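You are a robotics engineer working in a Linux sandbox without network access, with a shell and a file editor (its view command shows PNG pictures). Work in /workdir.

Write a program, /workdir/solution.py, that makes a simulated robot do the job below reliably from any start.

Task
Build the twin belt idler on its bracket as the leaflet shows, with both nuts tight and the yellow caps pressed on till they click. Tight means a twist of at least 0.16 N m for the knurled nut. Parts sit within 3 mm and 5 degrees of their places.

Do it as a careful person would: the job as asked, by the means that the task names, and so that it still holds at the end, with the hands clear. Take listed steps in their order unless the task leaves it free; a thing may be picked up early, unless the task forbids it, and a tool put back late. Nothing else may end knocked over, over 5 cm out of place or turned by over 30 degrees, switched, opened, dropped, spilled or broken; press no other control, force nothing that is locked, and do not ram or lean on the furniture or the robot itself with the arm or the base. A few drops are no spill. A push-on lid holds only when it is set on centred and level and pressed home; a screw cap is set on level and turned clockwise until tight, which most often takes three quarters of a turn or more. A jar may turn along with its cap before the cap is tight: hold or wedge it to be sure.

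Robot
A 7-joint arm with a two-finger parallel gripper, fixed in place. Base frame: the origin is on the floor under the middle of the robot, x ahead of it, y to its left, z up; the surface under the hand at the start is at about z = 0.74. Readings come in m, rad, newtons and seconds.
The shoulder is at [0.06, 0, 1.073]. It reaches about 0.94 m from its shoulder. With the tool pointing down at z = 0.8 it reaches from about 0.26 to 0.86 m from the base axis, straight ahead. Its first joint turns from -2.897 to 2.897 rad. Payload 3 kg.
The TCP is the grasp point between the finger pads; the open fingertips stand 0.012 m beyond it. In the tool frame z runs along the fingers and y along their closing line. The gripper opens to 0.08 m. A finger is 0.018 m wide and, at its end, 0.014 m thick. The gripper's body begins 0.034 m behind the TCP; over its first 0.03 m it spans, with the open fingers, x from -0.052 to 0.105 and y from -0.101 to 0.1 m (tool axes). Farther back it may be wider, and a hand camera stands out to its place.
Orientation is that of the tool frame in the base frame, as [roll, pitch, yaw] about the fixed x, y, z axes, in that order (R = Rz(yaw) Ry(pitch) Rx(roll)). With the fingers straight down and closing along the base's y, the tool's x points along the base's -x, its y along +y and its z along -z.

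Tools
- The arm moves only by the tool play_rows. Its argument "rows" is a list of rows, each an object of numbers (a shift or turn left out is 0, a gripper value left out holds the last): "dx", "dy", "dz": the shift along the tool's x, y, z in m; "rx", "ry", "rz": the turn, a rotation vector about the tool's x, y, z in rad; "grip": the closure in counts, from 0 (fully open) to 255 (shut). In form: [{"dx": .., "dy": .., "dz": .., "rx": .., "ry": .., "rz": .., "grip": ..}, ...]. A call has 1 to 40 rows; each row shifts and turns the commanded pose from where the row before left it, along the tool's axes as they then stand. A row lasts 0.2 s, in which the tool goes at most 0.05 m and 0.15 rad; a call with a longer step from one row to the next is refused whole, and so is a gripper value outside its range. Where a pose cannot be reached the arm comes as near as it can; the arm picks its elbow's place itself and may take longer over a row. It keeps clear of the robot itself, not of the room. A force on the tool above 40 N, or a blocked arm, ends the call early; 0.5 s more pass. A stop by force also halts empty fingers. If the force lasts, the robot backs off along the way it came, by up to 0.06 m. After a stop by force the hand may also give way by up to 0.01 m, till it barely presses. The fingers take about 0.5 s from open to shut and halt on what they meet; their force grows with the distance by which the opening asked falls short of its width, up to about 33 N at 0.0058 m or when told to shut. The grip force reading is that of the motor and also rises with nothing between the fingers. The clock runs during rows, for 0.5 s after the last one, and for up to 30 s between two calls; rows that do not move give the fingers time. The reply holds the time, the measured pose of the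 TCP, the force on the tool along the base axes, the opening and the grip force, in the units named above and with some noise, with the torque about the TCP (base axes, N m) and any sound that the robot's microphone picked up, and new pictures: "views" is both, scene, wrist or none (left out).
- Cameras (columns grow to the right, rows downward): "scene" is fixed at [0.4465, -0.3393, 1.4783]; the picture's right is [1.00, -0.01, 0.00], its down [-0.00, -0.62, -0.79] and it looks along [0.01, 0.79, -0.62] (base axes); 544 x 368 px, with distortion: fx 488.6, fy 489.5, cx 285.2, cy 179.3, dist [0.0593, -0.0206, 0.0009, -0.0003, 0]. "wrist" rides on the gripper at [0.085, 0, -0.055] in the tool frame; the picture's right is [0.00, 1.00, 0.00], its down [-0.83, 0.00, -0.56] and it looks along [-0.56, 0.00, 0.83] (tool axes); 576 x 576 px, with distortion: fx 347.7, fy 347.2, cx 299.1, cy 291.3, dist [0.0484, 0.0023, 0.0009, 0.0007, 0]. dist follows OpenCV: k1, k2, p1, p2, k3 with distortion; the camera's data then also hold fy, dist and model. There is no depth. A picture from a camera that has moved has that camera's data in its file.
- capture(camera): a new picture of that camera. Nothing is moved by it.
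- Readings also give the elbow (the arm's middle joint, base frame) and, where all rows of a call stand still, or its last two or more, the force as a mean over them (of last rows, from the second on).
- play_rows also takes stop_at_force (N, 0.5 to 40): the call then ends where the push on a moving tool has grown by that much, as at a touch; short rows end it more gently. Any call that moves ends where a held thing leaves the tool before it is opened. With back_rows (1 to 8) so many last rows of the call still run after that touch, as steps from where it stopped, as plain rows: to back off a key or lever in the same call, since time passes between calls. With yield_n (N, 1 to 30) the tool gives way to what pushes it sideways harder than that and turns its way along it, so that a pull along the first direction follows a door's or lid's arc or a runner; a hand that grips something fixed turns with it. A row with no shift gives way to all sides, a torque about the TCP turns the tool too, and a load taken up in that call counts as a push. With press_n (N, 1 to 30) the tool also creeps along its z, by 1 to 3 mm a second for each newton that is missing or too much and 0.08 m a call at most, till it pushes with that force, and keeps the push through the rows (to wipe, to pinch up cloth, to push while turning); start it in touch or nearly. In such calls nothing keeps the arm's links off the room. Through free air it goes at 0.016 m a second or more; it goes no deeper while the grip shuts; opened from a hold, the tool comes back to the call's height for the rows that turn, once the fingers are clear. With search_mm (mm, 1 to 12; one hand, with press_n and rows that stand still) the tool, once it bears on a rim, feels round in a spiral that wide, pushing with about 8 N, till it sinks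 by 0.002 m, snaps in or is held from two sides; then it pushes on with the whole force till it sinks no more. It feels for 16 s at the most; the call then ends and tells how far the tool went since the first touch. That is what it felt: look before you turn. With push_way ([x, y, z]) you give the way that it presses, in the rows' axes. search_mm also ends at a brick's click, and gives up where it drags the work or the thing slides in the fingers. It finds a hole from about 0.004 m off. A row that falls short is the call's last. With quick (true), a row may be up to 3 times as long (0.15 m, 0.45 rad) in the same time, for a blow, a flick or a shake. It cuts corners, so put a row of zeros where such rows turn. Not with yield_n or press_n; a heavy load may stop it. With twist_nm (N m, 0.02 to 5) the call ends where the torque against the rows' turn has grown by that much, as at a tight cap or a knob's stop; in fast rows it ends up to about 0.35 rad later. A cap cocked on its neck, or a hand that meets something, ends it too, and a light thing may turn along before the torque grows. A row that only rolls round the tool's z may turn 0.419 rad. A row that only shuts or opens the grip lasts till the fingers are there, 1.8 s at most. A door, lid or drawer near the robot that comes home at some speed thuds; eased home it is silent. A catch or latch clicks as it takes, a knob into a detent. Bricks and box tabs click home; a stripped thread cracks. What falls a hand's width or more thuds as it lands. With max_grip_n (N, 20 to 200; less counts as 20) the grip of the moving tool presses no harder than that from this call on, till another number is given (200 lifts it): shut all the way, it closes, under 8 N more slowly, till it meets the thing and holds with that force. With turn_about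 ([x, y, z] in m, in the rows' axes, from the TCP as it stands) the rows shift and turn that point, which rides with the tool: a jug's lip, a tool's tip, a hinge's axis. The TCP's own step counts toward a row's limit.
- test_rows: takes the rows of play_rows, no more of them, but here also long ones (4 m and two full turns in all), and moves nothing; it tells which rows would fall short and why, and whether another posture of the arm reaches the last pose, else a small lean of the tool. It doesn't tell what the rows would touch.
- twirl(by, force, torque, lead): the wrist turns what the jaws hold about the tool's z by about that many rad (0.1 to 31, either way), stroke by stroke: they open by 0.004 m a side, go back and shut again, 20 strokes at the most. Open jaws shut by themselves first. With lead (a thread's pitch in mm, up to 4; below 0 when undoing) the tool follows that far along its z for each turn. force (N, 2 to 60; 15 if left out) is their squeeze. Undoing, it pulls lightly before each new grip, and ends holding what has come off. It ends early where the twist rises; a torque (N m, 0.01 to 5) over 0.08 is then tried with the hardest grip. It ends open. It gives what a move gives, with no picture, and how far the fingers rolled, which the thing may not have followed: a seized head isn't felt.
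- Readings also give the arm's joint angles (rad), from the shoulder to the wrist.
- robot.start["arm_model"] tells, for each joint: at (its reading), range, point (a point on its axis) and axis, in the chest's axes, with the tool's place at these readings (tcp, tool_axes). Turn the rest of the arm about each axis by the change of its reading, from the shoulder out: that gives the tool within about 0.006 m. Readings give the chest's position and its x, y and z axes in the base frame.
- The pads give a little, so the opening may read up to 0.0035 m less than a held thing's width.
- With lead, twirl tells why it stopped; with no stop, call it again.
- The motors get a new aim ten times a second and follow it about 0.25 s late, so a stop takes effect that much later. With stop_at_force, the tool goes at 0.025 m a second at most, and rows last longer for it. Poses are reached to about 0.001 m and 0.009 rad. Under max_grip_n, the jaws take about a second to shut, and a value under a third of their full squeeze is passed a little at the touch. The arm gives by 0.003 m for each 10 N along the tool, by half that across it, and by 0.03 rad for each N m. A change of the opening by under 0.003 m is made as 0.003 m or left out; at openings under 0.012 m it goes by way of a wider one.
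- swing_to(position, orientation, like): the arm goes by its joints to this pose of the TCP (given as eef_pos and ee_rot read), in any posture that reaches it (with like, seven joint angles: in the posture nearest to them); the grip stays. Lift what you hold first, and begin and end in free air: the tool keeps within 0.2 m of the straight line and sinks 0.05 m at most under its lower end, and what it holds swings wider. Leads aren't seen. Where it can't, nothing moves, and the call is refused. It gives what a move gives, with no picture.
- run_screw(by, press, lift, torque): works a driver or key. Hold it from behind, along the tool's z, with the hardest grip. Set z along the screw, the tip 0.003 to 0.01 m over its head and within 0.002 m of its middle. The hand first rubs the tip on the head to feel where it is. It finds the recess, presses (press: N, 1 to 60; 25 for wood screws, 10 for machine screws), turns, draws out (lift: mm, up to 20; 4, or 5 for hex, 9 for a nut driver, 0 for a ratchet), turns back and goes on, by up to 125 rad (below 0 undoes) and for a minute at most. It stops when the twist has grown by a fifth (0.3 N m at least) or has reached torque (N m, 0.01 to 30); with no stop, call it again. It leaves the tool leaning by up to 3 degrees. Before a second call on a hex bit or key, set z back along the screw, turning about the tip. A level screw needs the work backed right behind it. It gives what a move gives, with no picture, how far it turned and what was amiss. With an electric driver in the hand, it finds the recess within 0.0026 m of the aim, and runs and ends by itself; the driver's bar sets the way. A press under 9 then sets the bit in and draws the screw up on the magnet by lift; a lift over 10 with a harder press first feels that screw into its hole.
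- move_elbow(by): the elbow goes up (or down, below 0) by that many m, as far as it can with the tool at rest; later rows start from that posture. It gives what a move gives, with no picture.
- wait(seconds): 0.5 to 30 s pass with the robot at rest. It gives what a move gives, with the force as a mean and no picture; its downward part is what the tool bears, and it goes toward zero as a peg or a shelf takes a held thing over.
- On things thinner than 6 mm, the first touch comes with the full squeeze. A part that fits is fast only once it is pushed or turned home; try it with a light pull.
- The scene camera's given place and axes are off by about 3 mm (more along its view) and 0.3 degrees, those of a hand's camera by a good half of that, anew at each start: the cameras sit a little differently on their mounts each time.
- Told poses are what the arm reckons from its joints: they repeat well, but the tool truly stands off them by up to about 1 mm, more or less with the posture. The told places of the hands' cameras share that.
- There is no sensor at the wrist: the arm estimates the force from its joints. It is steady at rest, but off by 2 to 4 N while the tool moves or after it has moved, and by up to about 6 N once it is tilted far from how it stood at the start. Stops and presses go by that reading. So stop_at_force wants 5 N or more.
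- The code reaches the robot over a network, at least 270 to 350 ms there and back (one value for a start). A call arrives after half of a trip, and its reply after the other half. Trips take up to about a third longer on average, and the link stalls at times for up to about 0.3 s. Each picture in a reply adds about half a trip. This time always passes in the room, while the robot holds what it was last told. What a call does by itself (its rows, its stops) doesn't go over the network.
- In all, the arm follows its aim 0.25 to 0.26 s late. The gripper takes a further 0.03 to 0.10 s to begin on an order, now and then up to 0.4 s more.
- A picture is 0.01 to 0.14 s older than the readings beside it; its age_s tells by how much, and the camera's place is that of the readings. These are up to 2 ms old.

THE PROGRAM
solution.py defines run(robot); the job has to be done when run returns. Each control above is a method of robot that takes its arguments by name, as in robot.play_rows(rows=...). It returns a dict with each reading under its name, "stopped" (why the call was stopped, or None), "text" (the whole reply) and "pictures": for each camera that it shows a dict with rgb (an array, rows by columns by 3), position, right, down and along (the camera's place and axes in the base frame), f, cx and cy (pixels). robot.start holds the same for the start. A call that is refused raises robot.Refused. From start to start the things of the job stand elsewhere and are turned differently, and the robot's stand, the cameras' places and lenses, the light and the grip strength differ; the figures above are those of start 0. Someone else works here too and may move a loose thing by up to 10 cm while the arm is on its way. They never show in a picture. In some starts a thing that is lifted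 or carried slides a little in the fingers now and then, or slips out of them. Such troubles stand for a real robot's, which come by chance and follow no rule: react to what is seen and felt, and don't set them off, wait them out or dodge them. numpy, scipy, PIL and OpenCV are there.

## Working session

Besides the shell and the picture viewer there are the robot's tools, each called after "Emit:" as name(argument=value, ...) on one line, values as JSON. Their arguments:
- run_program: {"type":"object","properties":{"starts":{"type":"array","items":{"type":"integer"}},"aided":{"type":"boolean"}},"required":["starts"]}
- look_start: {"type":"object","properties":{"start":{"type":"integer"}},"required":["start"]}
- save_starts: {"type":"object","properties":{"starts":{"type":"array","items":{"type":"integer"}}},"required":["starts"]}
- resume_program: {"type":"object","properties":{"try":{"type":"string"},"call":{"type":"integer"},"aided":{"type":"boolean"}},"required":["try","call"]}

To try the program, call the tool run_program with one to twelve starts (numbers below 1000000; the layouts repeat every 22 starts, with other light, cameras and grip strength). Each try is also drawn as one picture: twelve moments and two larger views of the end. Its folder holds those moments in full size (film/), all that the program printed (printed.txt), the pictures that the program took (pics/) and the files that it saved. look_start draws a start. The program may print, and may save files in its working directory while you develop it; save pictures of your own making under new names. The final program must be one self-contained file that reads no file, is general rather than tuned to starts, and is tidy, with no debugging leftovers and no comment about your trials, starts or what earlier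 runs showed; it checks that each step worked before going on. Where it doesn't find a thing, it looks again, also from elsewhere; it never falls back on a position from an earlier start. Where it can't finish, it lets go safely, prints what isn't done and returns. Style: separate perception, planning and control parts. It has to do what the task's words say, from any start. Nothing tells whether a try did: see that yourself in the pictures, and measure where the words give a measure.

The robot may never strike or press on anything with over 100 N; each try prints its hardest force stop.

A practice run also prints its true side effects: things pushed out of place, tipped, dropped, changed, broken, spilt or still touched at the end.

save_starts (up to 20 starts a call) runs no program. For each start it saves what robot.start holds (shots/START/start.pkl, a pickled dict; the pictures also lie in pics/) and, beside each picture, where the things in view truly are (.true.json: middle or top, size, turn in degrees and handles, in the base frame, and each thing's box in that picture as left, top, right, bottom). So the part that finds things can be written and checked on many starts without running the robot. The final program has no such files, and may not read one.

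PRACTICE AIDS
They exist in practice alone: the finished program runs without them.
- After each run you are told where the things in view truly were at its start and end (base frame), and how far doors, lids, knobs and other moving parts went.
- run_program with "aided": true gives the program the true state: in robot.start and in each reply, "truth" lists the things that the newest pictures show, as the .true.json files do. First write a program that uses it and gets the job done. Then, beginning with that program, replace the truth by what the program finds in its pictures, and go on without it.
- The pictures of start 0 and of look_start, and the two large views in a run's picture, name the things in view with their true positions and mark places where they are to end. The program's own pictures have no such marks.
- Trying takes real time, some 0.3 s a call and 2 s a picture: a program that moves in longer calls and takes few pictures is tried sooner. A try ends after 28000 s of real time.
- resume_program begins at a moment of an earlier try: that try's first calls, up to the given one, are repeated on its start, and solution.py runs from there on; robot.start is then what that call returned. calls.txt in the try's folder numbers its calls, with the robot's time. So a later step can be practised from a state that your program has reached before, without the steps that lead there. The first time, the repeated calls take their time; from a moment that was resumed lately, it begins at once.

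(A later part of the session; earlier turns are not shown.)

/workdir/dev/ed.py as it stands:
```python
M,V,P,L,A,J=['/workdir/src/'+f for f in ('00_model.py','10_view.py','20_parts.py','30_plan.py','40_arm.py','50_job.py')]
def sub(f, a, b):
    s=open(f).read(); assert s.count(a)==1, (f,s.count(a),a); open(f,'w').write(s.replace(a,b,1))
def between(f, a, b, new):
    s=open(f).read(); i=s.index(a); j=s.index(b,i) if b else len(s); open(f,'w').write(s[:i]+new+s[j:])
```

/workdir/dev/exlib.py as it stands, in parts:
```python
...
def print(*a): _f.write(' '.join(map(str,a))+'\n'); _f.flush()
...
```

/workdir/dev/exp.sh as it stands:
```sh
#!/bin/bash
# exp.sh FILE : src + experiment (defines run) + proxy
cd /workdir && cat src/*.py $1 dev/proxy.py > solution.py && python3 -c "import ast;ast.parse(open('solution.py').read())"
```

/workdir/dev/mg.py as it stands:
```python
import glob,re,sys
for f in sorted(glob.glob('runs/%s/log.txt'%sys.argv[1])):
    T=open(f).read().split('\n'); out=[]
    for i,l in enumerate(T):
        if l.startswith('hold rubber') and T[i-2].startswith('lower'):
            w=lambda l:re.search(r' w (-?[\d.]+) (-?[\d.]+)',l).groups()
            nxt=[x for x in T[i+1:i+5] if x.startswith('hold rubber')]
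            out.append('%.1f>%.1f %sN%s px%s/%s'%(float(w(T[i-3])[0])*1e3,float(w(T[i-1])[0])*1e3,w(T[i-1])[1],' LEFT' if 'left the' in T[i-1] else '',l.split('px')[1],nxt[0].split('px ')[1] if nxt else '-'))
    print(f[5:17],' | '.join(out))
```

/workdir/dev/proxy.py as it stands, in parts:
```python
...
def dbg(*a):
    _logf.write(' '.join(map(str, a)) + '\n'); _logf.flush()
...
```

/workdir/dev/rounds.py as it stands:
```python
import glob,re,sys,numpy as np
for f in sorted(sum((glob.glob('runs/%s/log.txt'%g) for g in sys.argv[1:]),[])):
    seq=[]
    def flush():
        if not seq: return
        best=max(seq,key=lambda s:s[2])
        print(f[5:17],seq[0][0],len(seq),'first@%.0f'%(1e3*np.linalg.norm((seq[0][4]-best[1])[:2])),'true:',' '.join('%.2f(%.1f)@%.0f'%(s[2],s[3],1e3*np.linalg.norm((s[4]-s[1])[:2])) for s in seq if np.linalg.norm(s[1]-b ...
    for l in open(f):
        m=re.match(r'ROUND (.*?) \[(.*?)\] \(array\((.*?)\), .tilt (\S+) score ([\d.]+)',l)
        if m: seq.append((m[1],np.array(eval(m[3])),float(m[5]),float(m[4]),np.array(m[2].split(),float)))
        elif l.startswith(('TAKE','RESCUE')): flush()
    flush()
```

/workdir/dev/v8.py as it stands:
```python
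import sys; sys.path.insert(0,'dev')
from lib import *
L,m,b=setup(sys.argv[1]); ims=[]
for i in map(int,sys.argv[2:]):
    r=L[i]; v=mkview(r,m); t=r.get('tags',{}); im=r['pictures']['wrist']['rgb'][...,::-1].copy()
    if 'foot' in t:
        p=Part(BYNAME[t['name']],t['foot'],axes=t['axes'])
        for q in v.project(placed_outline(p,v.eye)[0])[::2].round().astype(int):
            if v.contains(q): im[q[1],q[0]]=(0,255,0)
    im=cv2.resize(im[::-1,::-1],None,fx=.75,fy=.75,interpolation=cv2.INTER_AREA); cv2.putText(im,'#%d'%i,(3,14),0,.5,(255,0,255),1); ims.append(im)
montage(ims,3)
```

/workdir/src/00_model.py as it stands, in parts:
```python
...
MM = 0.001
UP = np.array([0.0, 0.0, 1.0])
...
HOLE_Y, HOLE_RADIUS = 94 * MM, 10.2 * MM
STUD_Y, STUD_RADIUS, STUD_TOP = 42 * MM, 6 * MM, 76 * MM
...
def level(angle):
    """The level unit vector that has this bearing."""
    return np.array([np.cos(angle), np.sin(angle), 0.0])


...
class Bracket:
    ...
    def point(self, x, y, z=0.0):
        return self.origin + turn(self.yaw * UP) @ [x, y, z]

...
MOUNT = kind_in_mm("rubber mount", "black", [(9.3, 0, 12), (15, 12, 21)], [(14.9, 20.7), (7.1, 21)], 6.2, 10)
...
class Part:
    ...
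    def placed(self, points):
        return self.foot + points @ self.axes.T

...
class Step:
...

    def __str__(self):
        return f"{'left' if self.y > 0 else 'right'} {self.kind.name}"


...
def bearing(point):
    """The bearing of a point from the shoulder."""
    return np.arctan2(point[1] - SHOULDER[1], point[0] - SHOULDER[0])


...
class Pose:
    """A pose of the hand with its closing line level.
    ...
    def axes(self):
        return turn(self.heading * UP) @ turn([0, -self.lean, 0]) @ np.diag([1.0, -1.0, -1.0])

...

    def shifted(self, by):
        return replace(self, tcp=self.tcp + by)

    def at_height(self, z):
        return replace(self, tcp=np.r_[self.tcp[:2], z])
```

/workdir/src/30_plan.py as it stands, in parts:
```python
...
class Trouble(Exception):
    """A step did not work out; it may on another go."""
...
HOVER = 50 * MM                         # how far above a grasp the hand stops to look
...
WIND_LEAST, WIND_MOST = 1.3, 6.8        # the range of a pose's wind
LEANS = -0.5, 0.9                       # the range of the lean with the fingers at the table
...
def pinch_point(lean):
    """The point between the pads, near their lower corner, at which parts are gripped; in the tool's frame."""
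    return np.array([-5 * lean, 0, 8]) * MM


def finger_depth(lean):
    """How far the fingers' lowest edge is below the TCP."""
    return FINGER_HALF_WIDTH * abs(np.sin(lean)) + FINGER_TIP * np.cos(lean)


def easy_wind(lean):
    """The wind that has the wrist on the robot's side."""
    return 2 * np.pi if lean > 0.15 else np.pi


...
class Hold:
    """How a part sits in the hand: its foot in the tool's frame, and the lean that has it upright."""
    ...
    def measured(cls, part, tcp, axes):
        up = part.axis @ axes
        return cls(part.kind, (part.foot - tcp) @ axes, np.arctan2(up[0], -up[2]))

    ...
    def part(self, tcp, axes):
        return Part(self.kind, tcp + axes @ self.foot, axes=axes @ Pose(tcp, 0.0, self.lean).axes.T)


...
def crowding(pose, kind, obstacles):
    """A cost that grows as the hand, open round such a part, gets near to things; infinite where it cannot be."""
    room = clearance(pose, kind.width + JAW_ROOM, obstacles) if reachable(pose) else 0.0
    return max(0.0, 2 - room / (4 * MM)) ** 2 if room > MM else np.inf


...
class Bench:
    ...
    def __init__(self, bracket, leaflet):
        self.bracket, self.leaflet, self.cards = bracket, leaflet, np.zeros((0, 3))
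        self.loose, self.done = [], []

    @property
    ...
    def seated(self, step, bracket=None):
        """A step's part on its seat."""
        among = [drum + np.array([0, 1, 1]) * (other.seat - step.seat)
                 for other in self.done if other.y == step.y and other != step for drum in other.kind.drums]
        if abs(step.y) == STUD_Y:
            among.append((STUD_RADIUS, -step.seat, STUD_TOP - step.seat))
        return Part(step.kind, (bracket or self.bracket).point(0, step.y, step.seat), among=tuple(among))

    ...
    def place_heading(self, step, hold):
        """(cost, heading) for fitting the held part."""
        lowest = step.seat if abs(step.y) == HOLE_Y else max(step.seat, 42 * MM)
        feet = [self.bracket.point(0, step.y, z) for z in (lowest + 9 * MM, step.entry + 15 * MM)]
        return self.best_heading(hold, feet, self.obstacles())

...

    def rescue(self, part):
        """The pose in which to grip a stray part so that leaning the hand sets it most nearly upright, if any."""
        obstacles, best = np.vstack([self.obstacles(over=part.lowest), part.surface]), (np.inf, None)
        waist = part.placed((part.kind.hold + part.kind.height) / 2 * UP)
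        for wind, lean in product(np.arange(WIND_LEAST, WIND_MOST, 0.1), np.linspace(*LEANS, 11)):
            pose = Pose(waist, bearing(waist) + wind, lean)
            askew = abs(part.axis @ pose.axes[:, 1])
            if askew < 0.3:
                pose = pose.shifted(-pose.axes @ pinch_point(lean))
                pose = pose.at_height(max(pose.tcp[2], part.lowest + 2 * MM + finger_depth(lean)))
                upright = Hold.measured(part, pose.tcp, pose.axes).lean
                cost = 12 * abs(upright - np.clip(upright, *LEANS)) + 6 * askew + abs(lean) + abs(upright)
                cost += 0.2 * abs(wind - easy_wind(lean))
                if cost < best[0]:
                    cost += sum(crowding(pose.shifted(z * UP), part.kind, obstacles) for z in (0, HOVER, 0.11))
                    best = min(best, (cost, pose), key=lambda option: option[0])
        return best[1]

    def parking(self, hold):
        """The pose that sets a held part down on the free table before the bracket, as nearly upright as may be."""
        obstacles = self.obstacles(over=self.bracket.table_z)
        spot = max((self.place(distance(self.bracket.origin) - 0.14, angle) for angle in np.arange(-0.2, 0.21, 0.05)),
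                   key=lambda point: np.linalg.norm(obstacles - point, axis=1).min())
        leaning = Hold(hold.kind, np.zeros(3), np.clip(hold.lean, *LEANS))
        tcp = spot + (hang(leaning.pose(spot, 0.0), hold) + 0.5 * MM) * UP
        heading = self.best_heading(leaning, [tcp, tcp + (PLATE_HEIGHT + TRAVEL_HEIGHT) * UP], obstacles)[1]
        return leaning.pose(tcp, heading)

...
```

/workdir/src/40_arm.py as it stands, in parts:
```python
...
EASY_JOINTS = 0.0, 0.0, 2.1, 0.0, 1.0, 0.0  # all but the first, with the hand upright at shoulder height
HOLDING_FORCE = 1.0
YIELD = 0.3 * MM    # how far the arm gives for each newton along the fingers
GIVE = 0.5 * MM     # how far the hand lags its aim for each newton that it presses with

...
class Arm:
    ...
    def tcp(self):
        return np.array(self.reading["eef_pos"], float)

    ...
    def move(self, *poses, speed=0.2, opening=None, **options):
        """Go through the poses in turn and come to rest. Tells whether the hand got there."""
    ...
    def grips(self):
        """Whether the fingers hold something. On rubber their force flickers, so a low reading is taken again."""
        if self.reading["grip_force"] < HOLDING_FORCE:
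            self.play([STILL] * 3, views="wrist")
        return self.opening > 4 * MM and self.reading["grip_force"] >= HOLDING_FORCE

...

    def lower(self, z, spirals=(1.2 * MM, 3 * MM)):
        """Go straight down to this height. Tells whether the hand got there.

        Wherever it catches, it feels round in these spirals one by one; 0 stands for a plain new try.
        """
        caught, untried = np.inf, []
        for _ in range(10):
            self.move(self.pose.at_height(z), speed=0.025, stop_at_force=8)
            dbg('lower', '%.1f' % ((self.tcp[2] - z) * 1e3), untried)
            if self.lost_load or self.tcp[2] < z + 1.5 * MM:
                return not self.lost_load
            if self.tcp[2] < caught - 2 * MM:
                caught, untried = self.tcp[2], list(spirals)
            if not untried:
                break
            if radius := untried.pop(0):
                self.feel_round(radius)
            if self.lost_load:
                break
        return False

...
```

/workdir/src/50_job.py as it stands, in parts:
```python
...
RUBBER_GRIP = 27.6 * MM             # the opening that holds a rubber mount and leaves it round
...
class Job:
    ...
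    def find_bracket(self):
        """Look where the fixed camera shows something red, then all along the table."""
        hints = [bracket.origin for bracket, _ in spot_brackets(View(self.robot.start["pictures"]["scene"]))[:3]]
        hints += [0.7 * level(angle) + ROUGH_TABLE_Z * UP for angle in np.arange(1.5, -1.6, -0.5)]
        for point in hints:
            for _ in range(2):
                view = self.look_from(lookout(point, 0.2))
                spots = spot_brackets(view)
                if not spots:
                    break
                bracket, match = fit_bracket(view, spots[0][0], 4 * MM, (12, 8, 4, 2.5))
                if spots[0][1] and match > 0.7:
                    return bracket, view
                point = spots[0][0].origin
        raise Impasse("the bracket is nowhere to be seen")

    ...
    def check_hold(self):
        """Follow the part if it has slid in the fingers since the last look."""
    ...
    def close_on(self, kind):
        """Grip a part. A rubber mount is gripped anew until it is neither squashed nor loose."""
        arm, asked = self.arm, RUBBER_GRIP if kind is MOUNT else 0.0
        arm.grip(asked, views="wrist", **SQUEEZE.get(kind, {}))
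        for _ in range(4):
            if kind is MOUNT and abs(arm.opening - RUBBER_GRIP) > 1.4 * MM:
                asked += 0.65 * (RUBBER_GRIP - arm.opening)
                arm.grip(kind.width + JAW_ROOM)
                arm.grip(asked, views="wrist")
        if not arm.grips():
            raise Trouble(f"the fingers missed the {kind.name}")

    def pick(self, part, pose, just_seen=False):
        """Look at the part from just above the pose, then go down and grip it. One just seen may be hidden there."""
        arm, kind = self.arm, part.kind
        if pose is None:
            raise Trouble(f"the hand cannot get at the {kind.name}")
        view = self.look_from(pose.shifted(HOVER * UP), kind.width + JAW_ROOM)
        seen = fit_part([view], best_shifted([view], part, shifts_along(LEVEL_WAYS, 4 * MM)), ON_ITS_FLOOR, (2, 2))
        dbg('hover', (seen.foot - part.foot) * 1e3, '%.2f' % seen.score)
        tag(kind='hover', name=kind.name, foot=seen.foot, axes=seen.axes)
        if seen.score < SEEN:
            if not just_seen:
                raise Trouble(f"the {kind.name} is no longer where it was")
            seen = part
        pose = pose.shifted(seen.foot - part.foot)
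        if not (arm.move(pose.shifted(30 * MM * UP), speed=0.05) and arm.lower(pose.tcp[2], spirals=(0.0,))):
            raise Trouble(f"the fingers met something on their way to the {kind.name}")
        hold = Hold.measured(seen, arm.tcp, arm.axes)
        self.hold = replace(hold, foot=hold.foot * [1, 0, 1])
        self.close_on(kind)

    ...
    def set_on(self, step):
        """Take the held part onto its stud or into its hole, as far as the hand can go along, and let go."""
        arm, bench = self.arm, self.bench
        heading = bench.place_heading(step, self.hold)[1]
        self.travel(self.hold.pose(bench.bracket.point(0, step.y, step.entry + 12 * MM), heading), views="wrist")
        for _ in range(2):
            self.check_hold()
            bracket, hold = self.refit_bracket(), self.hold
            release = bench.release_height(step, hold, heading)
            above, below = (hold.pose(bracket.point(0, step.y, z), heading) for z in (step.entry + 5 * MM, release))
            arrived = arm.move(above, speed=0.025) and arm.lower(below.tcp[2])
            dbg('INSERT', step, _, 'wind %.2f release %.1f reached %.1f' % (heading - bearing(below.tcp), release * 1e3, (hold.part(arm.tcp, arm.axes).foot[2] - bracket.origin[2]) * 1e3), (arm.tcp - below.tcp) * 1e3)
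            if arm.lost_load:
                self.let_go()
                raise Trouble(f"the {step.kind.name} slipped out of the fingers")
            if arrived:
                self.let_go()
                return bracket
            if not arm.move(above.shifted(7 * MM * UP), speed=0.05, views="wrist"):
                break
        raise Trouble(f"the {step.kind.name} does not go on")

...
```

View /workdir/pics/a.png

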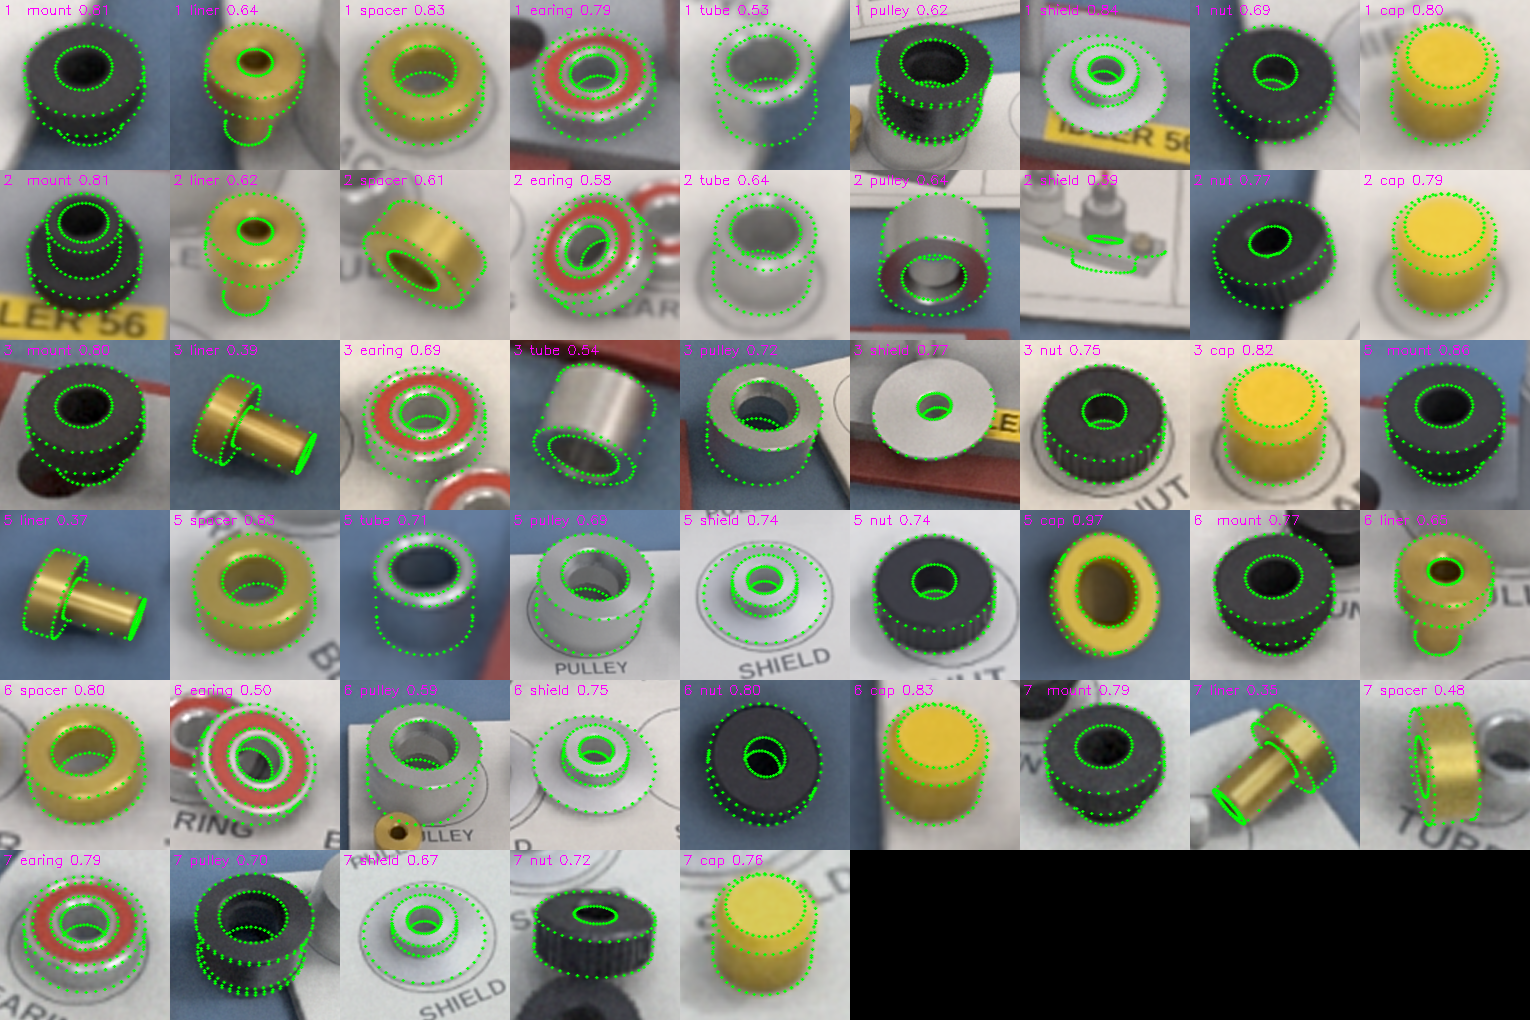

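```bash
cd /workdir; python3 dev/v8.py 036_start379 52 53 54; grep -A3 '^ROUND\|^lower' runs/036_start379/log.txt | grep '^ROUND\|^lower' | tail -9 | cut -c1-120; for s in 221 388 309; do echo == $s; grep -B7 '^TROUBLE.*\(not on\|missed\)' runs/036_start$s/log.txt | cut -c1-190; done; python3 dev/rounds.py '036*'
```

```text
ROUND liner [ 0.7339 -0.3347  0.7411] (array([ 0.7382, -0.3345,  0.758 ]), 'tilt 2.53 score 0.57')
lower 1.7 []
lower 1.7 []
ROUND liner [ 0.7332 -0.3338  0.7411] (array([ 0.7384, -0.3346,  0.7579]), 'tilt 2.54 score 0.57')
lower 1.8 []
lower 1.8 []
ROUND liner [ 0.7336 -0.3341  0.7411] (array([ 0.7381, -0.3347,  0.7582]), 'tilt 2.53 score 0.57')
lower 1.5 []
lower 1.5 []
== 221
  #71 t333/662 7 {'views': 'wrist'} [0.4223, 0.6269, 0.8688] F [-0.9, 2.8, -1.5] T -0.39 q7 -2.166 w 0.0339 0.0 
SEAT left liner [ 0.0995  0.5069 -1.1885] 0.00
  #72 t340/665 30 {'views': 'wrist'} [0.4272, 0.5562, 0.8759] F [-0.1, 1.8, -0.8] T -0.07 q7 -0.3 w 0.0795 0.0 
refit [-0.1525 -0.3944 -0.2296] 0.0025 1.00
  #73 t342/667 4 {'views': 'wrist'} [0.3578, 0.5964, 0.878] F [1.1, 0.6, -0.2] T 0.15 q7 -0.168 w 0.0795 0.0 
refit [-0.1653 -0.7255 -0.3684] 0.0021 0.99
OVER left liner [ 0.1579  0.1028 -3.2006] 0.00
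TROUBLE the liner is not on its seat
== 388
  #10 t44/49 37 {'views': 'wrist'} [0.2314, 0.792, 0.8234] F [-1.4, 2.4, -1.1] T -0.03 q7 -2.658 w 0.042 0.0 
hover [-0.4968  0.2304 -0.0373] 0.89
  #11 t46/50 5  [0.2313, 0.7924, 0.8032] F [-0.9, 3.0, -3.1] T -0.08 q7 -2.646 w 0.042 0.2 
  #12 t48/51 9 {'stop_at_force': 8} [0.231, 0.7924, 0.7735] F [-0.8, 2.9, -1.5] T 0.03 q7 -2.632 w 0.042 0.0 
lower 0.3 []
  #13 t50/53 2 {'views': 'wrist'} [0.2308, 0.7925, 0.7739] F [-0.7, 1.9, -2.5] T 0.0 q7 -2.618 w 0.028 0.0 ['stopped in row 2: the held thing left the tool; the commanded pose is now the mea
  #14 t52/57 3 {'views': 'wrist'} [0.2308, 0.7921, 0.7741] F [-1.2, 2.5, -2.5] T -0.03 q7 -2.618 w 0.028 0.3 
TROUBLE the fingers missed the rubber mount
== 309
036_start221 rubber mount 2 first@79 true: 0.82(0.0)@79 0.82(0.0)@0 false max 0.00
036_start221 liner 2 first@102 true: 0.80(3.1)@102 0.80(3.1)@1 false max 0.00
036_start221 liner 1 first@10 true: 0.62(1.3)@10 false max 0.00
036_start221 liner 1 first@7 true: 0.87(0.0)@7 false max 0.00
036_start221 bearing 1 first@16 true: 0.81(0.0)@16 false max 0.00
036_start221 cap 2 first@57 true: 0.74(0.0)@57 0.74(0.0)@1 false max 0.00
036_start309 liner 1 first@46 true: 0.79(1.3)@46 false max 0.00
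036_start309 liner 1 first@8 true: 0.90(0.0)@8 false max 0.00
036_start309 spacer 2 first@100 true: 0.94(0.0)@100 0.94(0.0)@0 false max 0.00
036_start309 spacer 3 first@207 true: 0.76(0.0)@172 0.80(0.0)@1 false max 0.06
036_start371 shield 2 first@60 true: 0.76(0.0)@60 0.78(0.0)@1 false max 0.00
036_start376 shield 2 first@63 true: 0.81(0.0)@63 0.82(0.0)@0 false max 0.00
036_start379 liner 1 first@48 true: 0.55(2.5)@48 false max 0.00
036_start379 liner 1 first@5 true: 0.55(2.5)@5 false max 0.00
036_start379 liner 1 first@4 true: 0.57(2.5)@4 false max 0.00
036_start379 liner 1 first@5 true: 0.57(2.5)@5 false max 0.00
036_start379 liner 1 first@5 true: 0.57(2.5)@5 false max 0.00
036_start388 rubber mount 1 first@3 true: 0.83(0.0)@3 false max 0.00
```

View /workdir/pics/a.png

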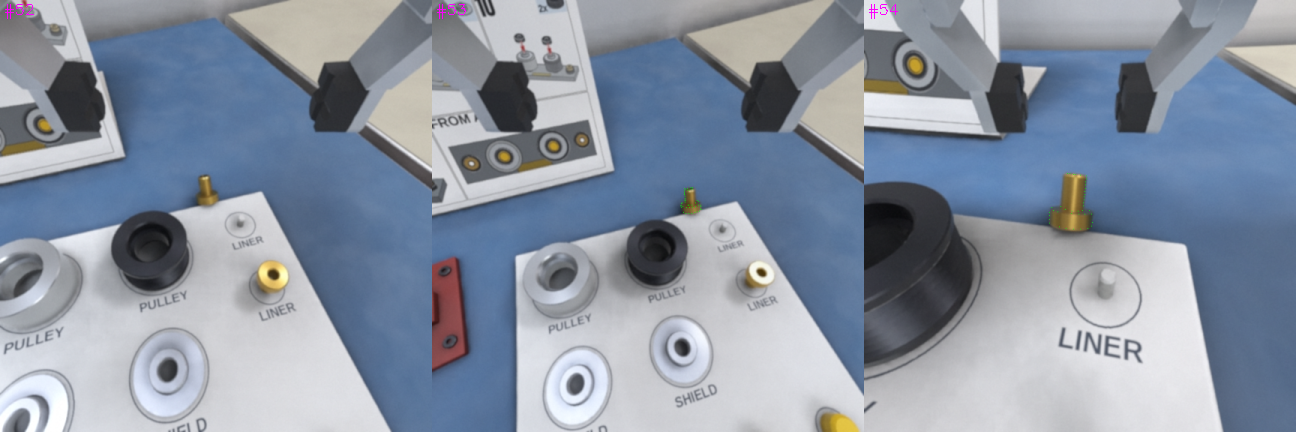

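```bash
cd /workdir; sed -n '/TAKE left liner/,/^SEAT/p' runs/036_start221/log.txt | head -22 | tail -16 | cut -c1-200; python3 dev/mg.py '036_*' | cut -c1-200;  grep '^  #' runs/036_start214/log.txt | sed -n 13,17p | cut -c1-130; grep -c RELAX runs/036*/log.txt | tr '\n' ' '
```

```text
  #54 t270/560 2 {'views': 'wrist'} [0.7699, 0.3077, 0.779] F [-2.8, 2.4, 0.0] T -0.35 q7 -2.916 w 0.0211 29.8 
hold liner d [ 0.0699 -0.0323  0.0941] score 0.72 px 0.5
  #55 t276/565 19 {'views': 'wrist'} [0.4199, 0.6242, 0.8141] F [-2.5, 1.4, 0.5] T -0.26 q7 -2.222 w 0.0211 30.0 
hold liner d [-0.7854  0.0453  0.0591] score 0.96 px 0.5
refit [0.2791 0.1899 0.3467] -0.0019 0.88
  #56 t278/568 4  [0.4202, 0.6244, 0.8109] F [-2.0, 0.1, 5.1] T -0.24 q7 -2.218 w 0.0211 30.5 
  #57 t279/571 6 {'stop_at_force': 8} [0.42, 0.6244, 0.8] F [0.4, 2.4, 0.5] T -0.23 q7 -2.204 w 0.0211 30.3 ['stopped in row 4: the force on the tool changed by as much as was asked; the commanded pos
lower 11.9 []
  #58 t286/582 28  [0.42, 0.6245, 0.7997] F [0.7, 2.0, 4.3] T -0.27 q7 -2.199 w 0.021 30.2 
  #59 t287/585 5 {'stop_at_force': 8} [0.4205, 0.6246, 0.7992] F [1.2, 3.6, 0.8] T -0.34 q7 -2.196 w 0.0211 30.1 ['stopped in row 3: the force on the tool changed by as much as was asked; the commande
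lower 11.1 [0.003]
  #60 t296/602 40 {'views': 'none'} [0.4185, 0.6245, 0.7987] F [3.6, 2.4, 3.1] T -0.16 q7 -2.182 w 0.0211 30.1 
  #61 t298/606 6  [0.4195, 0.6237, 0.7984] F [0.5, 0.1, 3.4] T -0.09 q7 -2.183 w 0.0211 30.5 
  #62 t300/609 5 {'stop_at_force': 8} [0.42, 0.6242, 0.7974] F [-1.5, 0.7, 0.7] T -0.19 q7 -2.175 w 0.021 30.4 ['stopped in row 4: the force on the tool changed by as much as was asked; the commanded 
lower 9.3 []
  #63 t306/620 28  [0.4204, 0.6247, 0.797] F [-0.8, 0.6, 3.0] T -0.19 q7 -2.169 w 0.021 30.2 
036_start204 42.0>27.5 4.6N LEFT px 0.2/0.8 | 41.5>28.2 2.5N px 1.1/1.1
036_start214 41.6>28.6 1.4N px 2.8/1.1
036_start221 41.9>27.0 6.8N LEFT px 0.9/- | 41.9>28.2 3.3N LEFT px 0.2/0.6
036_start303 42.0>27.5 4.7N LEFT px 3.4/1.6
036_start309 42.0>27.5 4.8N LEFT px 1.0/2.9 | 41.5>28.1 2.5N px 0.7/1.4
036_start311 42.0>27.5 4.4N LEFT px 1.8/1.0 | 41.5>28.4 2.3N px 1.5/1.2
036_start341 42.0>28.4 2.3N LEFT px 0.6/0.5 | 42.2>28.6 2.8N px 1.0/1.0
036_start364 42.0>27.3 4.8N LEFT px 1.7/1.4 | 42.3>28.1 2.8N px 1.1/1.0
036_start371 42.2>28.1 2.6N px 1.1/1.2
036_start376 42.0>28.4 2.9N px 0.8/0.8
036_start379 41.4>28.2 3.0N px 1.2/0.9
036_start388 42.0>27.2 4.9N LEFT px 0.9/0.9 | 42.4>28.0 3.1N px 0.6/0.5
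  #13 t51/65 2 {'views': 'wrist'} [0.2265, 0.832, 0.7753] F [1.5, 1.4, -1.2] T -0.07 q7 -2.717 w 0.0252 16.4 ['stopped in row 2: t
  #14 t52/66 2  [0.2265, 0.832, 0.7753] F [1.4, 1.4, -1.3] T -0.07 q7 -2.717 w 0.0421 0.1 
  #15 t54/68 2 {'views': 'wrist'} [0.2265, 0.832, 0.7753] F [1.3, 1.5, -1.1] T -0.08 q7 -2.717 w 0.0294 1.1 
  #16 t55/69 2  [0.2265, 0.832, 0.7752] F [1.5, 1.6, -1.2] T -0.07 q7 -2.717 w 0.0424 0.0 
  #17 t57/71 2 {'views': 'wrist'} [0.2265, 0.8319, 0.7752] F [1.3, 1.4, -1.3] T -0.06 q7 -2.717 w 0.0252 15.7 ['stopped in row 2: 
runs/036_start204/log.txt:0 runs/036_start214/log.txt:0 runs/036_start221/log.txt:2 runs/036_start303/log.txt:0 runs/036_start309/log.txt:1 runs/036_start311/log.txt:0 runs/036_start341/log.txt:0 runs/036_start364/log.txt:0 runs/036_start371/log.txt:0 runs/036_start376/log.txt:0 runs/036_start379/log.txt:0 runs/036_start388/log.txt:0 
```

```bash
cd /workdir; grep '^  #' runs/036_start214/log.txt | sed -n 18,27p | cut -c1-125; grep -v '^  #' runs/036_start214/log.txt | sed -n 4,14p | cut -c1-120;  grep '^  #' runs/036_start221/log.txt | sed -n 64,70p | cut -c1-125; grep '^INSERT.*\(liner\|mount\)\|^SEAT.*mount' runs/036_start221/log.txt | cut -c1-120; cat > dev/catch.py <<'E'
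import glob,re,sys,collections
N=collections.Counter(); C=collections.defaultdict(list)
for f in sorted(sum((glob.glob('runs/%s/log.txt'%g) for g in sys.argv[1:]),[])):
    low=[]
    for l in open(f):
        if l.startswith('refit'): low=[]
        elif l.startswith('lower'): low.append(l.split()[1])
        elif l.startswith('INSERT'):
            k=re.match(r'INSERT (\w+) (.*?) \d',l); N[k[2]]+=1
            if len(low)>1: C[k[2]].append(f[14:17]+k[1][0]+':'+','.join(low))
for k in N: print(k,N[k],len(C[k]),' '.join(C[k]))
E
python3 dev/catch.py '030*' '036*'; python3 dev/v8.py 036_start221 55 71 72
```

```text
  #18 t58/74 2  [0.2265, 0.8319, 0.7752] F [1.4, 1.6, -1.2] T -0.07 q7 -2.717 w 0.0419 0.0 
  #19 t60/75 2 {'views': 'wrist'} [0.2265, 0.8319, 0.7751] F [1.4, 1.4, -1.2] T -0.07 q7 -2.717 w 0.0299 0.5 
  #20 t61/76 2  [0.2265, 0.8319, 0.7751] F [1.4, 1.5, -1.3] T -0.08 q7 -2.717 w 0.0421 0.0 
  #21 t63/78 2 {'views': 'wrist'} [0.2265, 0.8319, 0.7751] F [1.6, 1.5, -1.2] T -0.06 q7 -2.717 w 0.0286 2.2 
  #22 t67/83 16 {'views': 'wrist'} [0.4192, 0.6255, 0.8011] F [2.6, 2.3, -2.5] T -0.05 q7 -1.566 w 0.0286 1.6 
  #23 t69/84 4  [0.4204, 0.6243, 0.7946] F [1.3, 1.3, -3.2] T 0.0 q7 -1.555 w 0.0286 2.1 
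  #24 t71/86 5 {'stop_at_force': 8} [0.4195, 0.6243, 0.7807] F [0.7, 2.5, -2.6] T 0.0 q7 -1.524 w 0.0286 1.8 
  #25 t72/88 2  [0.4195, 0.6243, 0.7807] F [1.2, 2.3, -2.3] T 0.01 q7 -1.524 w 0.0416 0.0 
  #26 t74/89 7 {'views': 'wrist'} [0.42, 0.6235, 0.8725] F [2.2, 1.3, -2.7] T 0.07 q7 -1.688 w 0.0416 0.1 
  #27 t78/92 11 {'views': 'wrist'} [0.3055, 0.7939, 0.8249] F [2.5, 2.4, -1.9] T 0.09 q7 -2.641 w 0.0416 0.1 
hover [ 2.1183 -1.3978  0.1353] 0.85
lower 0.5 []
hold rubber mount d [-0.4357  0.4713 -0.0981] score 0.70 px 2.0
hold rubber mount d [ 0.0046 -0.0111 -0.2273] score 0.77 px 1.2
refit [ 0.3337 -1.1186  0.0495] -0.0004 1.00
lower 0.4 []
INSERT left rubber mount 0 wind 5.68 release -9.0 reached -8.6 [-0.3744  0.2102  0.4169]
SEAT left rubber mount [-0.0287  0.1631  0.5518] 0.93
TAKE right rubber mount [0.306  0.7961 0.7497]
hover [ 1.5461 -1.8455  0.1445] 0.85
lower 0.6 []
  #64 t308/623 4 {'stop_at_force': 8} [0.4223, 0.6256, 0.7957] F [-0.3, 0.7, 0.9] T -0.16 q7 -2.162 w 0.021 29.6 ['stopped in
  #65 t317/638 40 {'views': 'none'} [0.421, 0.6265, 0.7944] F [2.9, 3.4, 3.5] T -0.24 q7 -2.131 w 0.021 30.1 
  #66 t319/642 6  [0.4224, 0.6258, 0.794] F [-0.8, 0.6, 3.2] T -0.26 q7 -2.135 w 0.021 29.6 
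  #67 t320/644 4 {'stop_at_force': 8} [0.424, 0.6269, 0.792] F [1.4, 2.3, 8.0] T -0.24 q7 -2.131 w 0.021 30.4 
  #68 t327/655 28  [0.4242, 0.6272, 0.7877] F [4.7, 2.7, 8.4] T -0.15 q7 -2.135 w 0.021 29.6 
  #69 t328/657 3 {'stop_at_force': 8} [0.4245, 0.6275, 0.788] F [1.5, 1.5, 4.9] T -0.15 q7 -2.138 w 0.021 30.0 
  #70 t331/660 2  [0.4248, 0.6278, 0.7883] F [-2.0, 0.4, -0.2] T -0.16 q7 -2.14 w 0.0339 0.0 
SEAT left rubber mount [0.1039 0.1866 0.1618] 0.46
INSERT right rubber mount 0 wind 6.58 release -9.0 reached -8.7 [ 0.0181 -0.0399  0.3088]
SEAT right rubber mount [ 0.1817 -0.105   0.4331] 0.91
INSERT left liner 0 wind 5.78 release -5.0 reached -5.1 [ 4.6936  3.4731 -0.1368]
INSERT left liner 0 wind 5.78 release -4.0 reached -3.5 [-0.0357 -0.4572  0.498 ]
INSERT right liner 0 wind 6.48 release -5.0 reached -4.6 [-0.0714 -0.0679  0.404 ]
rubber mount 48 1 214l:7.6,6.4,4.3,4.1,-2.0
liner 46 6 218l:12.1,-0.8 221l:11.9,11.1,9.3,7.6,3.9,-0.1 311r:10.8,-0.1 341r:9.9,0.3 364r:10.5,0.0 388l:12.0,0.4
spacer 44 0 
bearing 88 1 218r:20.9,0.2
tube 44 2 215r:23.4,-0.4 214r:7.9,1.3
plain pulley 23 1 309l:2.9,2.6,2.5
ribbed pulley 22 0 
shield 44 0 
nut 44 1 221l:8.7,0.7
cap 44 1 218l:4.7,-0.0
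```

View /workdir/pics/a.png

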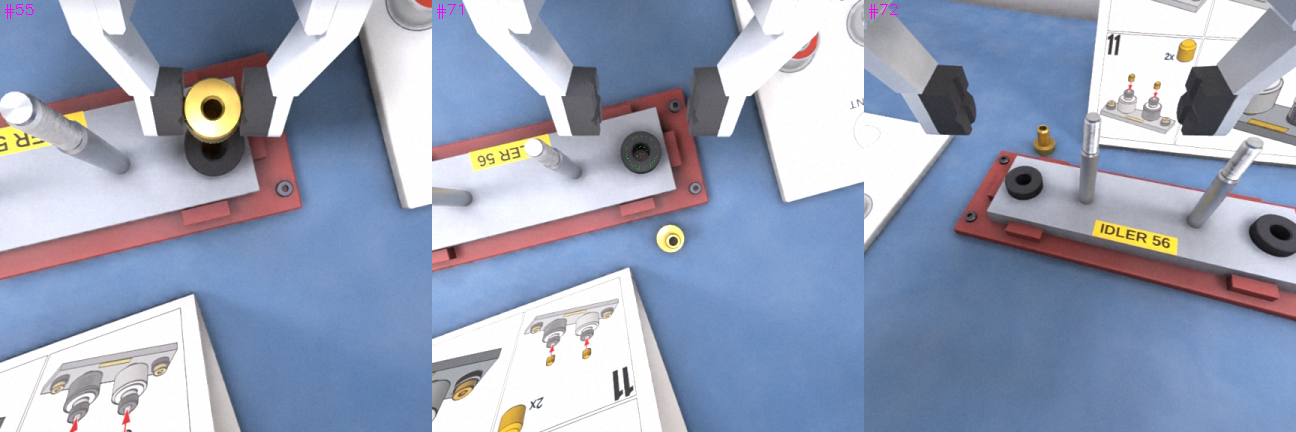

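```bash
cd /workdir; cat > dev/liner.py <<'E'
import glob,re,sys,numpy as np
np.set_printoptions(precision=2,suppress=True,linewidth=200,sign=' ',floatmode='fixed')
vec=lambda l,k=0:np.array(re.findall(r'\[(.*?)\]',l)[k].replace(',',' ').split(),float)
rows=[]
for f in sorted(sum((glob.glob('runs/%s/log.txt'%g) for g in sys.argv[1:]),[])):
    T=open(f).read().split('\n'); seat={}
    for i,l in enumerate(T):
        if l.startswith('SEAT') and 'mount' in l: seat[l.split()[1]]=vec(l)
        if l.startswith('TAKE'): holds=[]
        if l.startswith('hold'): holds.append(vec(l))
        if l.startswith('refit'): low=[]; above=T[i+1]
        if l.startswith('lower') and holds: low.append(vec(T[i-1]))
        if l.startswith('INSERT') and 'liner' in l and len(holds)==2:
            side=l.split()[1]; wind=float(l.split()[5]); h=np.arctan2(low[0][1],low[0][0]-.06)+wind
            R=np.array([[np.cos(h),np.sin(h)],[-np.sin(h),np.cos(h)]]); lv=lambda d:np.array([d[0]*.825+d[2]*.565,-d[1]])
            target=low[-1]*1e3-vec(l)
            rows.append(np.r_[len(low)>1,lv(holds[0]),lv(holds[0]+holds[1]),R@seat[side][:2],R@(vec(above)*1e3-target)[:2],R@(low[0]*1e3-target)[:2],R@vec(l)[:2]])
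            if len(low)>1: print(f[14:17],side[0],rows[-1][1:])
A=np.array(rows); B=A[A[:,0]==0,1:]
print('        hold1        hold2       mount       above       first stop  end'); print('mean ',B.mean(0)); print('std  ',B.std(0), len(B))
E
python3 dev/liner.py '026*' '030*' '036*'
```

```text
201 r [-0.13 -0.09 -0.10 -0.01 -0.03 -0.40  0.34 -0.52  0.42 -0.46 -0.11 -0.58]
205 l [-0.07 -0.12 -0.33  0.03  0.18  0.28  0.23 -0.26  0.18  0.23  0.41  0.22]
218 l [ 0.53  0.52  0.33  0.62 -0.61  0.38  0.13 -0.41  0.37 -0.20  0.13  0.18]
221 l [ 0.11  0.03 -0.50 -0.01  0.19  0.11  0.53  0.12  0.36  0.22  5.81  0.54]
311 r [ 0.01  0.07  0.09  0.20 -0.23  0.13  0.30 -0.07  0.35  0.57 -0.53 -0.63]
341 r [-0.15 -0.36  0.01 -0.06 -0.01  0.11 -0.07 -0.46  0.54  0.07 -0.13 -0.01]
364 r [ 0.08 -0.03 -0.05 -0.11 -0.05 -0.55 -0.20  0.18  0.58 -0.62 -0.53 -0.40]
388 l [-0.31  0.15 -0.12 -0.17  0.13 -0.31  0.71 -0.35  0.70  0.59 -0.09  0.25]
        hold1        hold2       mount       above       first stop  end
mean  [-0.02 -0.19 -0.22 -0.15  0.02  0.00  0.12 -0.09  0.10  0.00  0.10  0.00]
std   [ 0.20  0.28  0.28  0.27  0.24  0.24  0.53  0.33  0.36  0.27  0.36  0.27] 60
```

```bash
cd /workdir/dev; python3 - <<'E'
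from ed import *
sub(M,'''    def __str__(self):
        return f"{'left\'''','''    @property
    def in_hole(self):
        return abs(self.y) == HOLE_Y

    def __str__(self):
        return f"{'left\'''')
s=open(L).read().replace("abs(step.y) == HOLE_Y","step.in_hole").replace("if abs(step.y) == STUD_Y:","if not step.in_hole:"); open(L,'w').write(s)
between(L,"    def rescue(self","    def parking(self",'''    def rescue(self, part):
        """The pose in which to grip a stray part so that leaning the hand sets it most nearly upright, if any.

        New poses are preferred to those tried before. At need, the fingertips may touch down on something low.
        """
        waist, best = part.placed((part.kind.hold + part.kind.height) / 2 * UP), (np.inf, None)
        every, tall = (np.vstack([self.obstacles(over=z), part.surface]) for z in (part.lowest, waist[2] - 2 * MM))
        for wind, lean in product(np.arange(WIND_LEAST, WIND_MOST, 0.1), np.linspace(*LEANS, 11)):
            pose = Pose(waist, bearing(waist) + wind, lean)
            askew = abs(part.axis @ pose.axes[:, 1])
            if askew > 0.3:
                continue
            pose = pose.shifted(-pose.axes @ pinch_point(lean))
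            pose = pose.at_height(max(pose.tcp[2], part.lowest + 2 * MM + finger_depth(lean)))
            upright = Hold.measured(part, pose.tcp, pose.axes).lean
            cost = 12 * abs(upright - np.clip(upright, *LEANS)) + 6 * askew + abs(lean) + abs(upright)
            cost += 0.2 * abs(wind - easy_wind(lean)) + 5 * sum(pose.resembles(other) for other in self.tried)
            if cost < best[0]:
                way_down = [pose.shifted(z * UP) for z in (0, HOVER, 0.11)]
                cost += min(extra + sum(crowding(place, part.kind, obstacles) for place in way_down)
                            for extra, obstacles in ((0, every), (8, tall)))
                best = min(best, (cost, pose), key=lambda option: option[0])
        self.tried += [best[1]] if best[1] else []
        return best[1]

''')
sub(L,"        self.loose, self.done = [], []\n","        self.loose, self.done, self.tried = [], [], []\n")
sub(M,'''    def shifted(self, by):
''','''    def resembles(self, other):
        return np.linalg.norm(self.tcp - other.tcp) < 10 * MM and abs(self.axes - other.axes).max() < 0.25

    def shifted(self, by):
''')
sub(J,'''        if not (arm.move(pose.shifted(30 * MM * UP), speed=0.05) and arm.lower(pose.tcp[2], spirals=(0.0,))):
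            raise Trouble(f"the fingers met something on their way to the {kind.name}")
''','''        if not (arm.move(pose.shifted(30 * MM * UP), speed=0.05) and arm.lower(pose.tcp[2], spirals=(0.0,))):
            if arm.tcp[2] > pose.tcp[2] + 5 * MM:
                raise Trouble(f"the fingers met something on their way to the {kind.name}")
            arm.move(pose.at_height(arm.tcp[2] + MM))
''')
sub(J,'''            if kind is MOUNT and abs(arm.opening - RUBBER_GRIP) > 1.4 * MM:
                asked += 0.65 *''','''            if kind is MOUNT and not (arm.grips() and abs(arm.opening - RUBBER_GRIP) < 1.4 * MM):
                asked += 0.35 *''')
sub(J,'''        """Take the held part onto its stud or into its hole, as far as the hand can go along, and let go."""
''','''        """Take the held part onto its stud or into its hole, as far as the hand can go along, and let go.

        A part that catches is lifted and tried a little aside. Only on a stud does it feel round first,
        since rubber would cling and tip it over.
        """
''')
sub(J,'''        for _ in range(2):
            self.check_hold()''','''        for attempt in range(8 if step.in_hole else 3):
            self.check_hold()''')
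sub(J,'''            above, below = (hold.pose(bracket.point(0, step.y, z), heading) for z in (step.entry + 5 * MM, release))
            arrived = arm.move(above, speed=0.025) and arm.lower(below.tcp[2])
            dbg('INSERT', step, _,''','''            aim = bracket.point(0, step.y) + 0.8 * MM * np.sqrt(attempt) * level(heading + 0.75 + 2.4 * attempt)
            above, below = (hold.pose(aim + z * UP, heading) for z in (step.entry + 5 * MM, release))
            arrived = arm.move(above, speed=0.025) and arm.lower(below.tcp[2], () if step.in_hole else SPIRALS)
            dbg('INSERT', step, attempt,''')
sub(A,"    def lower(self, z, spirals=(1.2 * MM, 3 * MM)):","    def lower(self, z, spirals=SPIRALS):")
sub(A,"HOLDING_FORCE = 1.0\n","HOLDING_FORCE = 1.0\nSPIRALS = 1.2 * MM, 3 * MM\n")
E
cd ..; cat dev/e5.py; cat dev/e8.py | head -50; grep -n -B2 -A12 '^lower 2.9' runs/036_start309/log.txt | cut -c1-150 | head -40
```

```text
# forced drops, each followed by the recovery; the part is then fitted as usual (left side only)
def run(robot):
    job=Job(robot); job.get_ready(); arm=job.arm; bench=job.bench
    rng=np.random.default_rng(int(abs(job.mount[0])*1e9)); side=rng.integers(2)
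    STEPS[:]=STEPS[side::2]+STEPS[1-side::2]
    real=job.set_on; state={}
    def set_on(step):
        if step in state: return real(step)
        state[step]=1
        heading = bench.place_heading(step, job.hold)[1]
        goal=job.hold.pose(bench.bracket.point(0, step.y, step.entry + 12 * MM), heading)
        way=steps_through([arm.pose]+bench.route(arm.pose,goal,arm.opening,job.hold)[:-1],0.04,0.12)[:36]
        k=rng.integers(2,len(way)); rows,tcp,axes=[],arm.aim_tcp,arm.aim_axes; way=way[:k+2]
        for pose in way:
            rows.append(row((pose.tcp - tcp) @ axes, Rotation.from_matrix(axes.T @ pose.axes).as_rotvec())); tcp, axes = pose.tcp, pose.axes
        rows[k].update(grip_row(step.kind.width+.012)); arm.pose=way[-1]; arm.play(rows+[STILL]*3)
        raise Trouble('')
    job.set_on=set_on
    globals()['print']=lambda *a:None
    for step in STEPS[:10]:
        try: job.fit(step)
        except Impasse as e:
            dbg('IMPASSE',e); _bi.print(e); job.withdraw()
            if abs(step.y)==STUD_Y: break
    job.withdraw()
def run(robot):
    job=Job(robot); job.get_ready(); arm=job.arm
    job.take(STEPS[0]); out={}
    g=lambda w:grip_row(w*MM)
    st=lambda:'%.1f/%.0f%s'%(arm.opening*1e3,arm.reading['grip_force'],'L' if arm.lost_load else '')
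    for i in range(6):
        for name,calls in (('27.3',[[g(27.3),STILL]]),('28',[[g(28),STILL]]),('30.5-26.5',[[g(30.5),STILL],[g(26.5),STILL]]),('29.8-26.5',[[g(29.8),STILL],[g(26.5),STILL]]),
                           ('0-27',[[g(0),STILL],[g(27),STILL]]),('26.5-26.9',[[g(26.5),STILL],[g(26.9),STILL]])):
            arm.grip(.042); arm.move(arm.pose.shifted(.003*UP)); arm.lower(arm.pose.tcp[2]-.003); s=[]
            for rows in calls+[[STILL]*4]:
                arm.play(rows); s.append(st())
            out.setdefault(name,[]).append('>'.join(s))
    for k in out: dbg('RES',k,' '.join(out[k]))
    job.let_go(); job.withdraw()
284-  #156 t513/637 3  [0.4582, 0.5905, 0.8805] F [0.0, -0.2, -4.4] T 0.04 q7 0.117 w 0.0554 39.9 
285-  #157 t517/641 16 {'stop_at_force': 8} [0.4585, 0.5897, 0.8139] F [-1.0, -1.1, -1.5] T 0.14 q7 0.129 w 0.0554 39.5 ['stopped in row 15: the force
286:lower 2.9 []
287-  #158 t523/657 28  [0.4583, 0.5892, 0.8136] F [-2.9, -2.1, 4.5] T 0.16 q7 0.127 w 0.0554 39.6 
288-  #159 t525/660 3 {'stop_at_force': 8} [0.4582, 0.5892, 0.8136] F [-1.4, -0.7, 3.9] T 0.17 q7 0.129 w 0.0554 39.5 
289-lower 2.6 [0.003]
290-  #160 t534/682 40 {'views': 'none'} [0.4578, 0.5893, 0.8135] F [2.8, 0.2, 7.7] T 0.2 q7 0.134 w 0.0554 39.5 
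291-  #161 t536/687 6  [0.4582, 0.589, 0.8134] F [-2.4, -1.6, 9.8] T 0.23 q7 0.129 w 0.0554 39.5 
292-  #162 t537/691 3 {'stop_at_force': 8} [0.4581, 0.589, 0.8135] F [-1.5, -0.4, 6.2] T 0.23 q7 0.129 w 0.0554 39.8 
293-lower 2.5 []
294-INSERT left plain pulley 0 wind 3.14 release 11.0 reached 13.5 [-0.3578 -1.1083  2.5224]
295-  #163 t540/695 10 {'views': 'wrist'} [0.4594, 0.5906, 0.8854] F [-1.6, 0.0, -5.2] T 0.08 q7 0.115 w 0.0554 39.9 
296-hold plain pulley d [-0.9452 -0.0541  2.1831] score 0.82 px 3.7
297-SLID
298-refit [ 0.1483 -0.2065 -0.0579] -0.0007 1.00
```

```bash
cd /workdir; dev/exp.sh dev/e5.py
```

```text
(no output)
```

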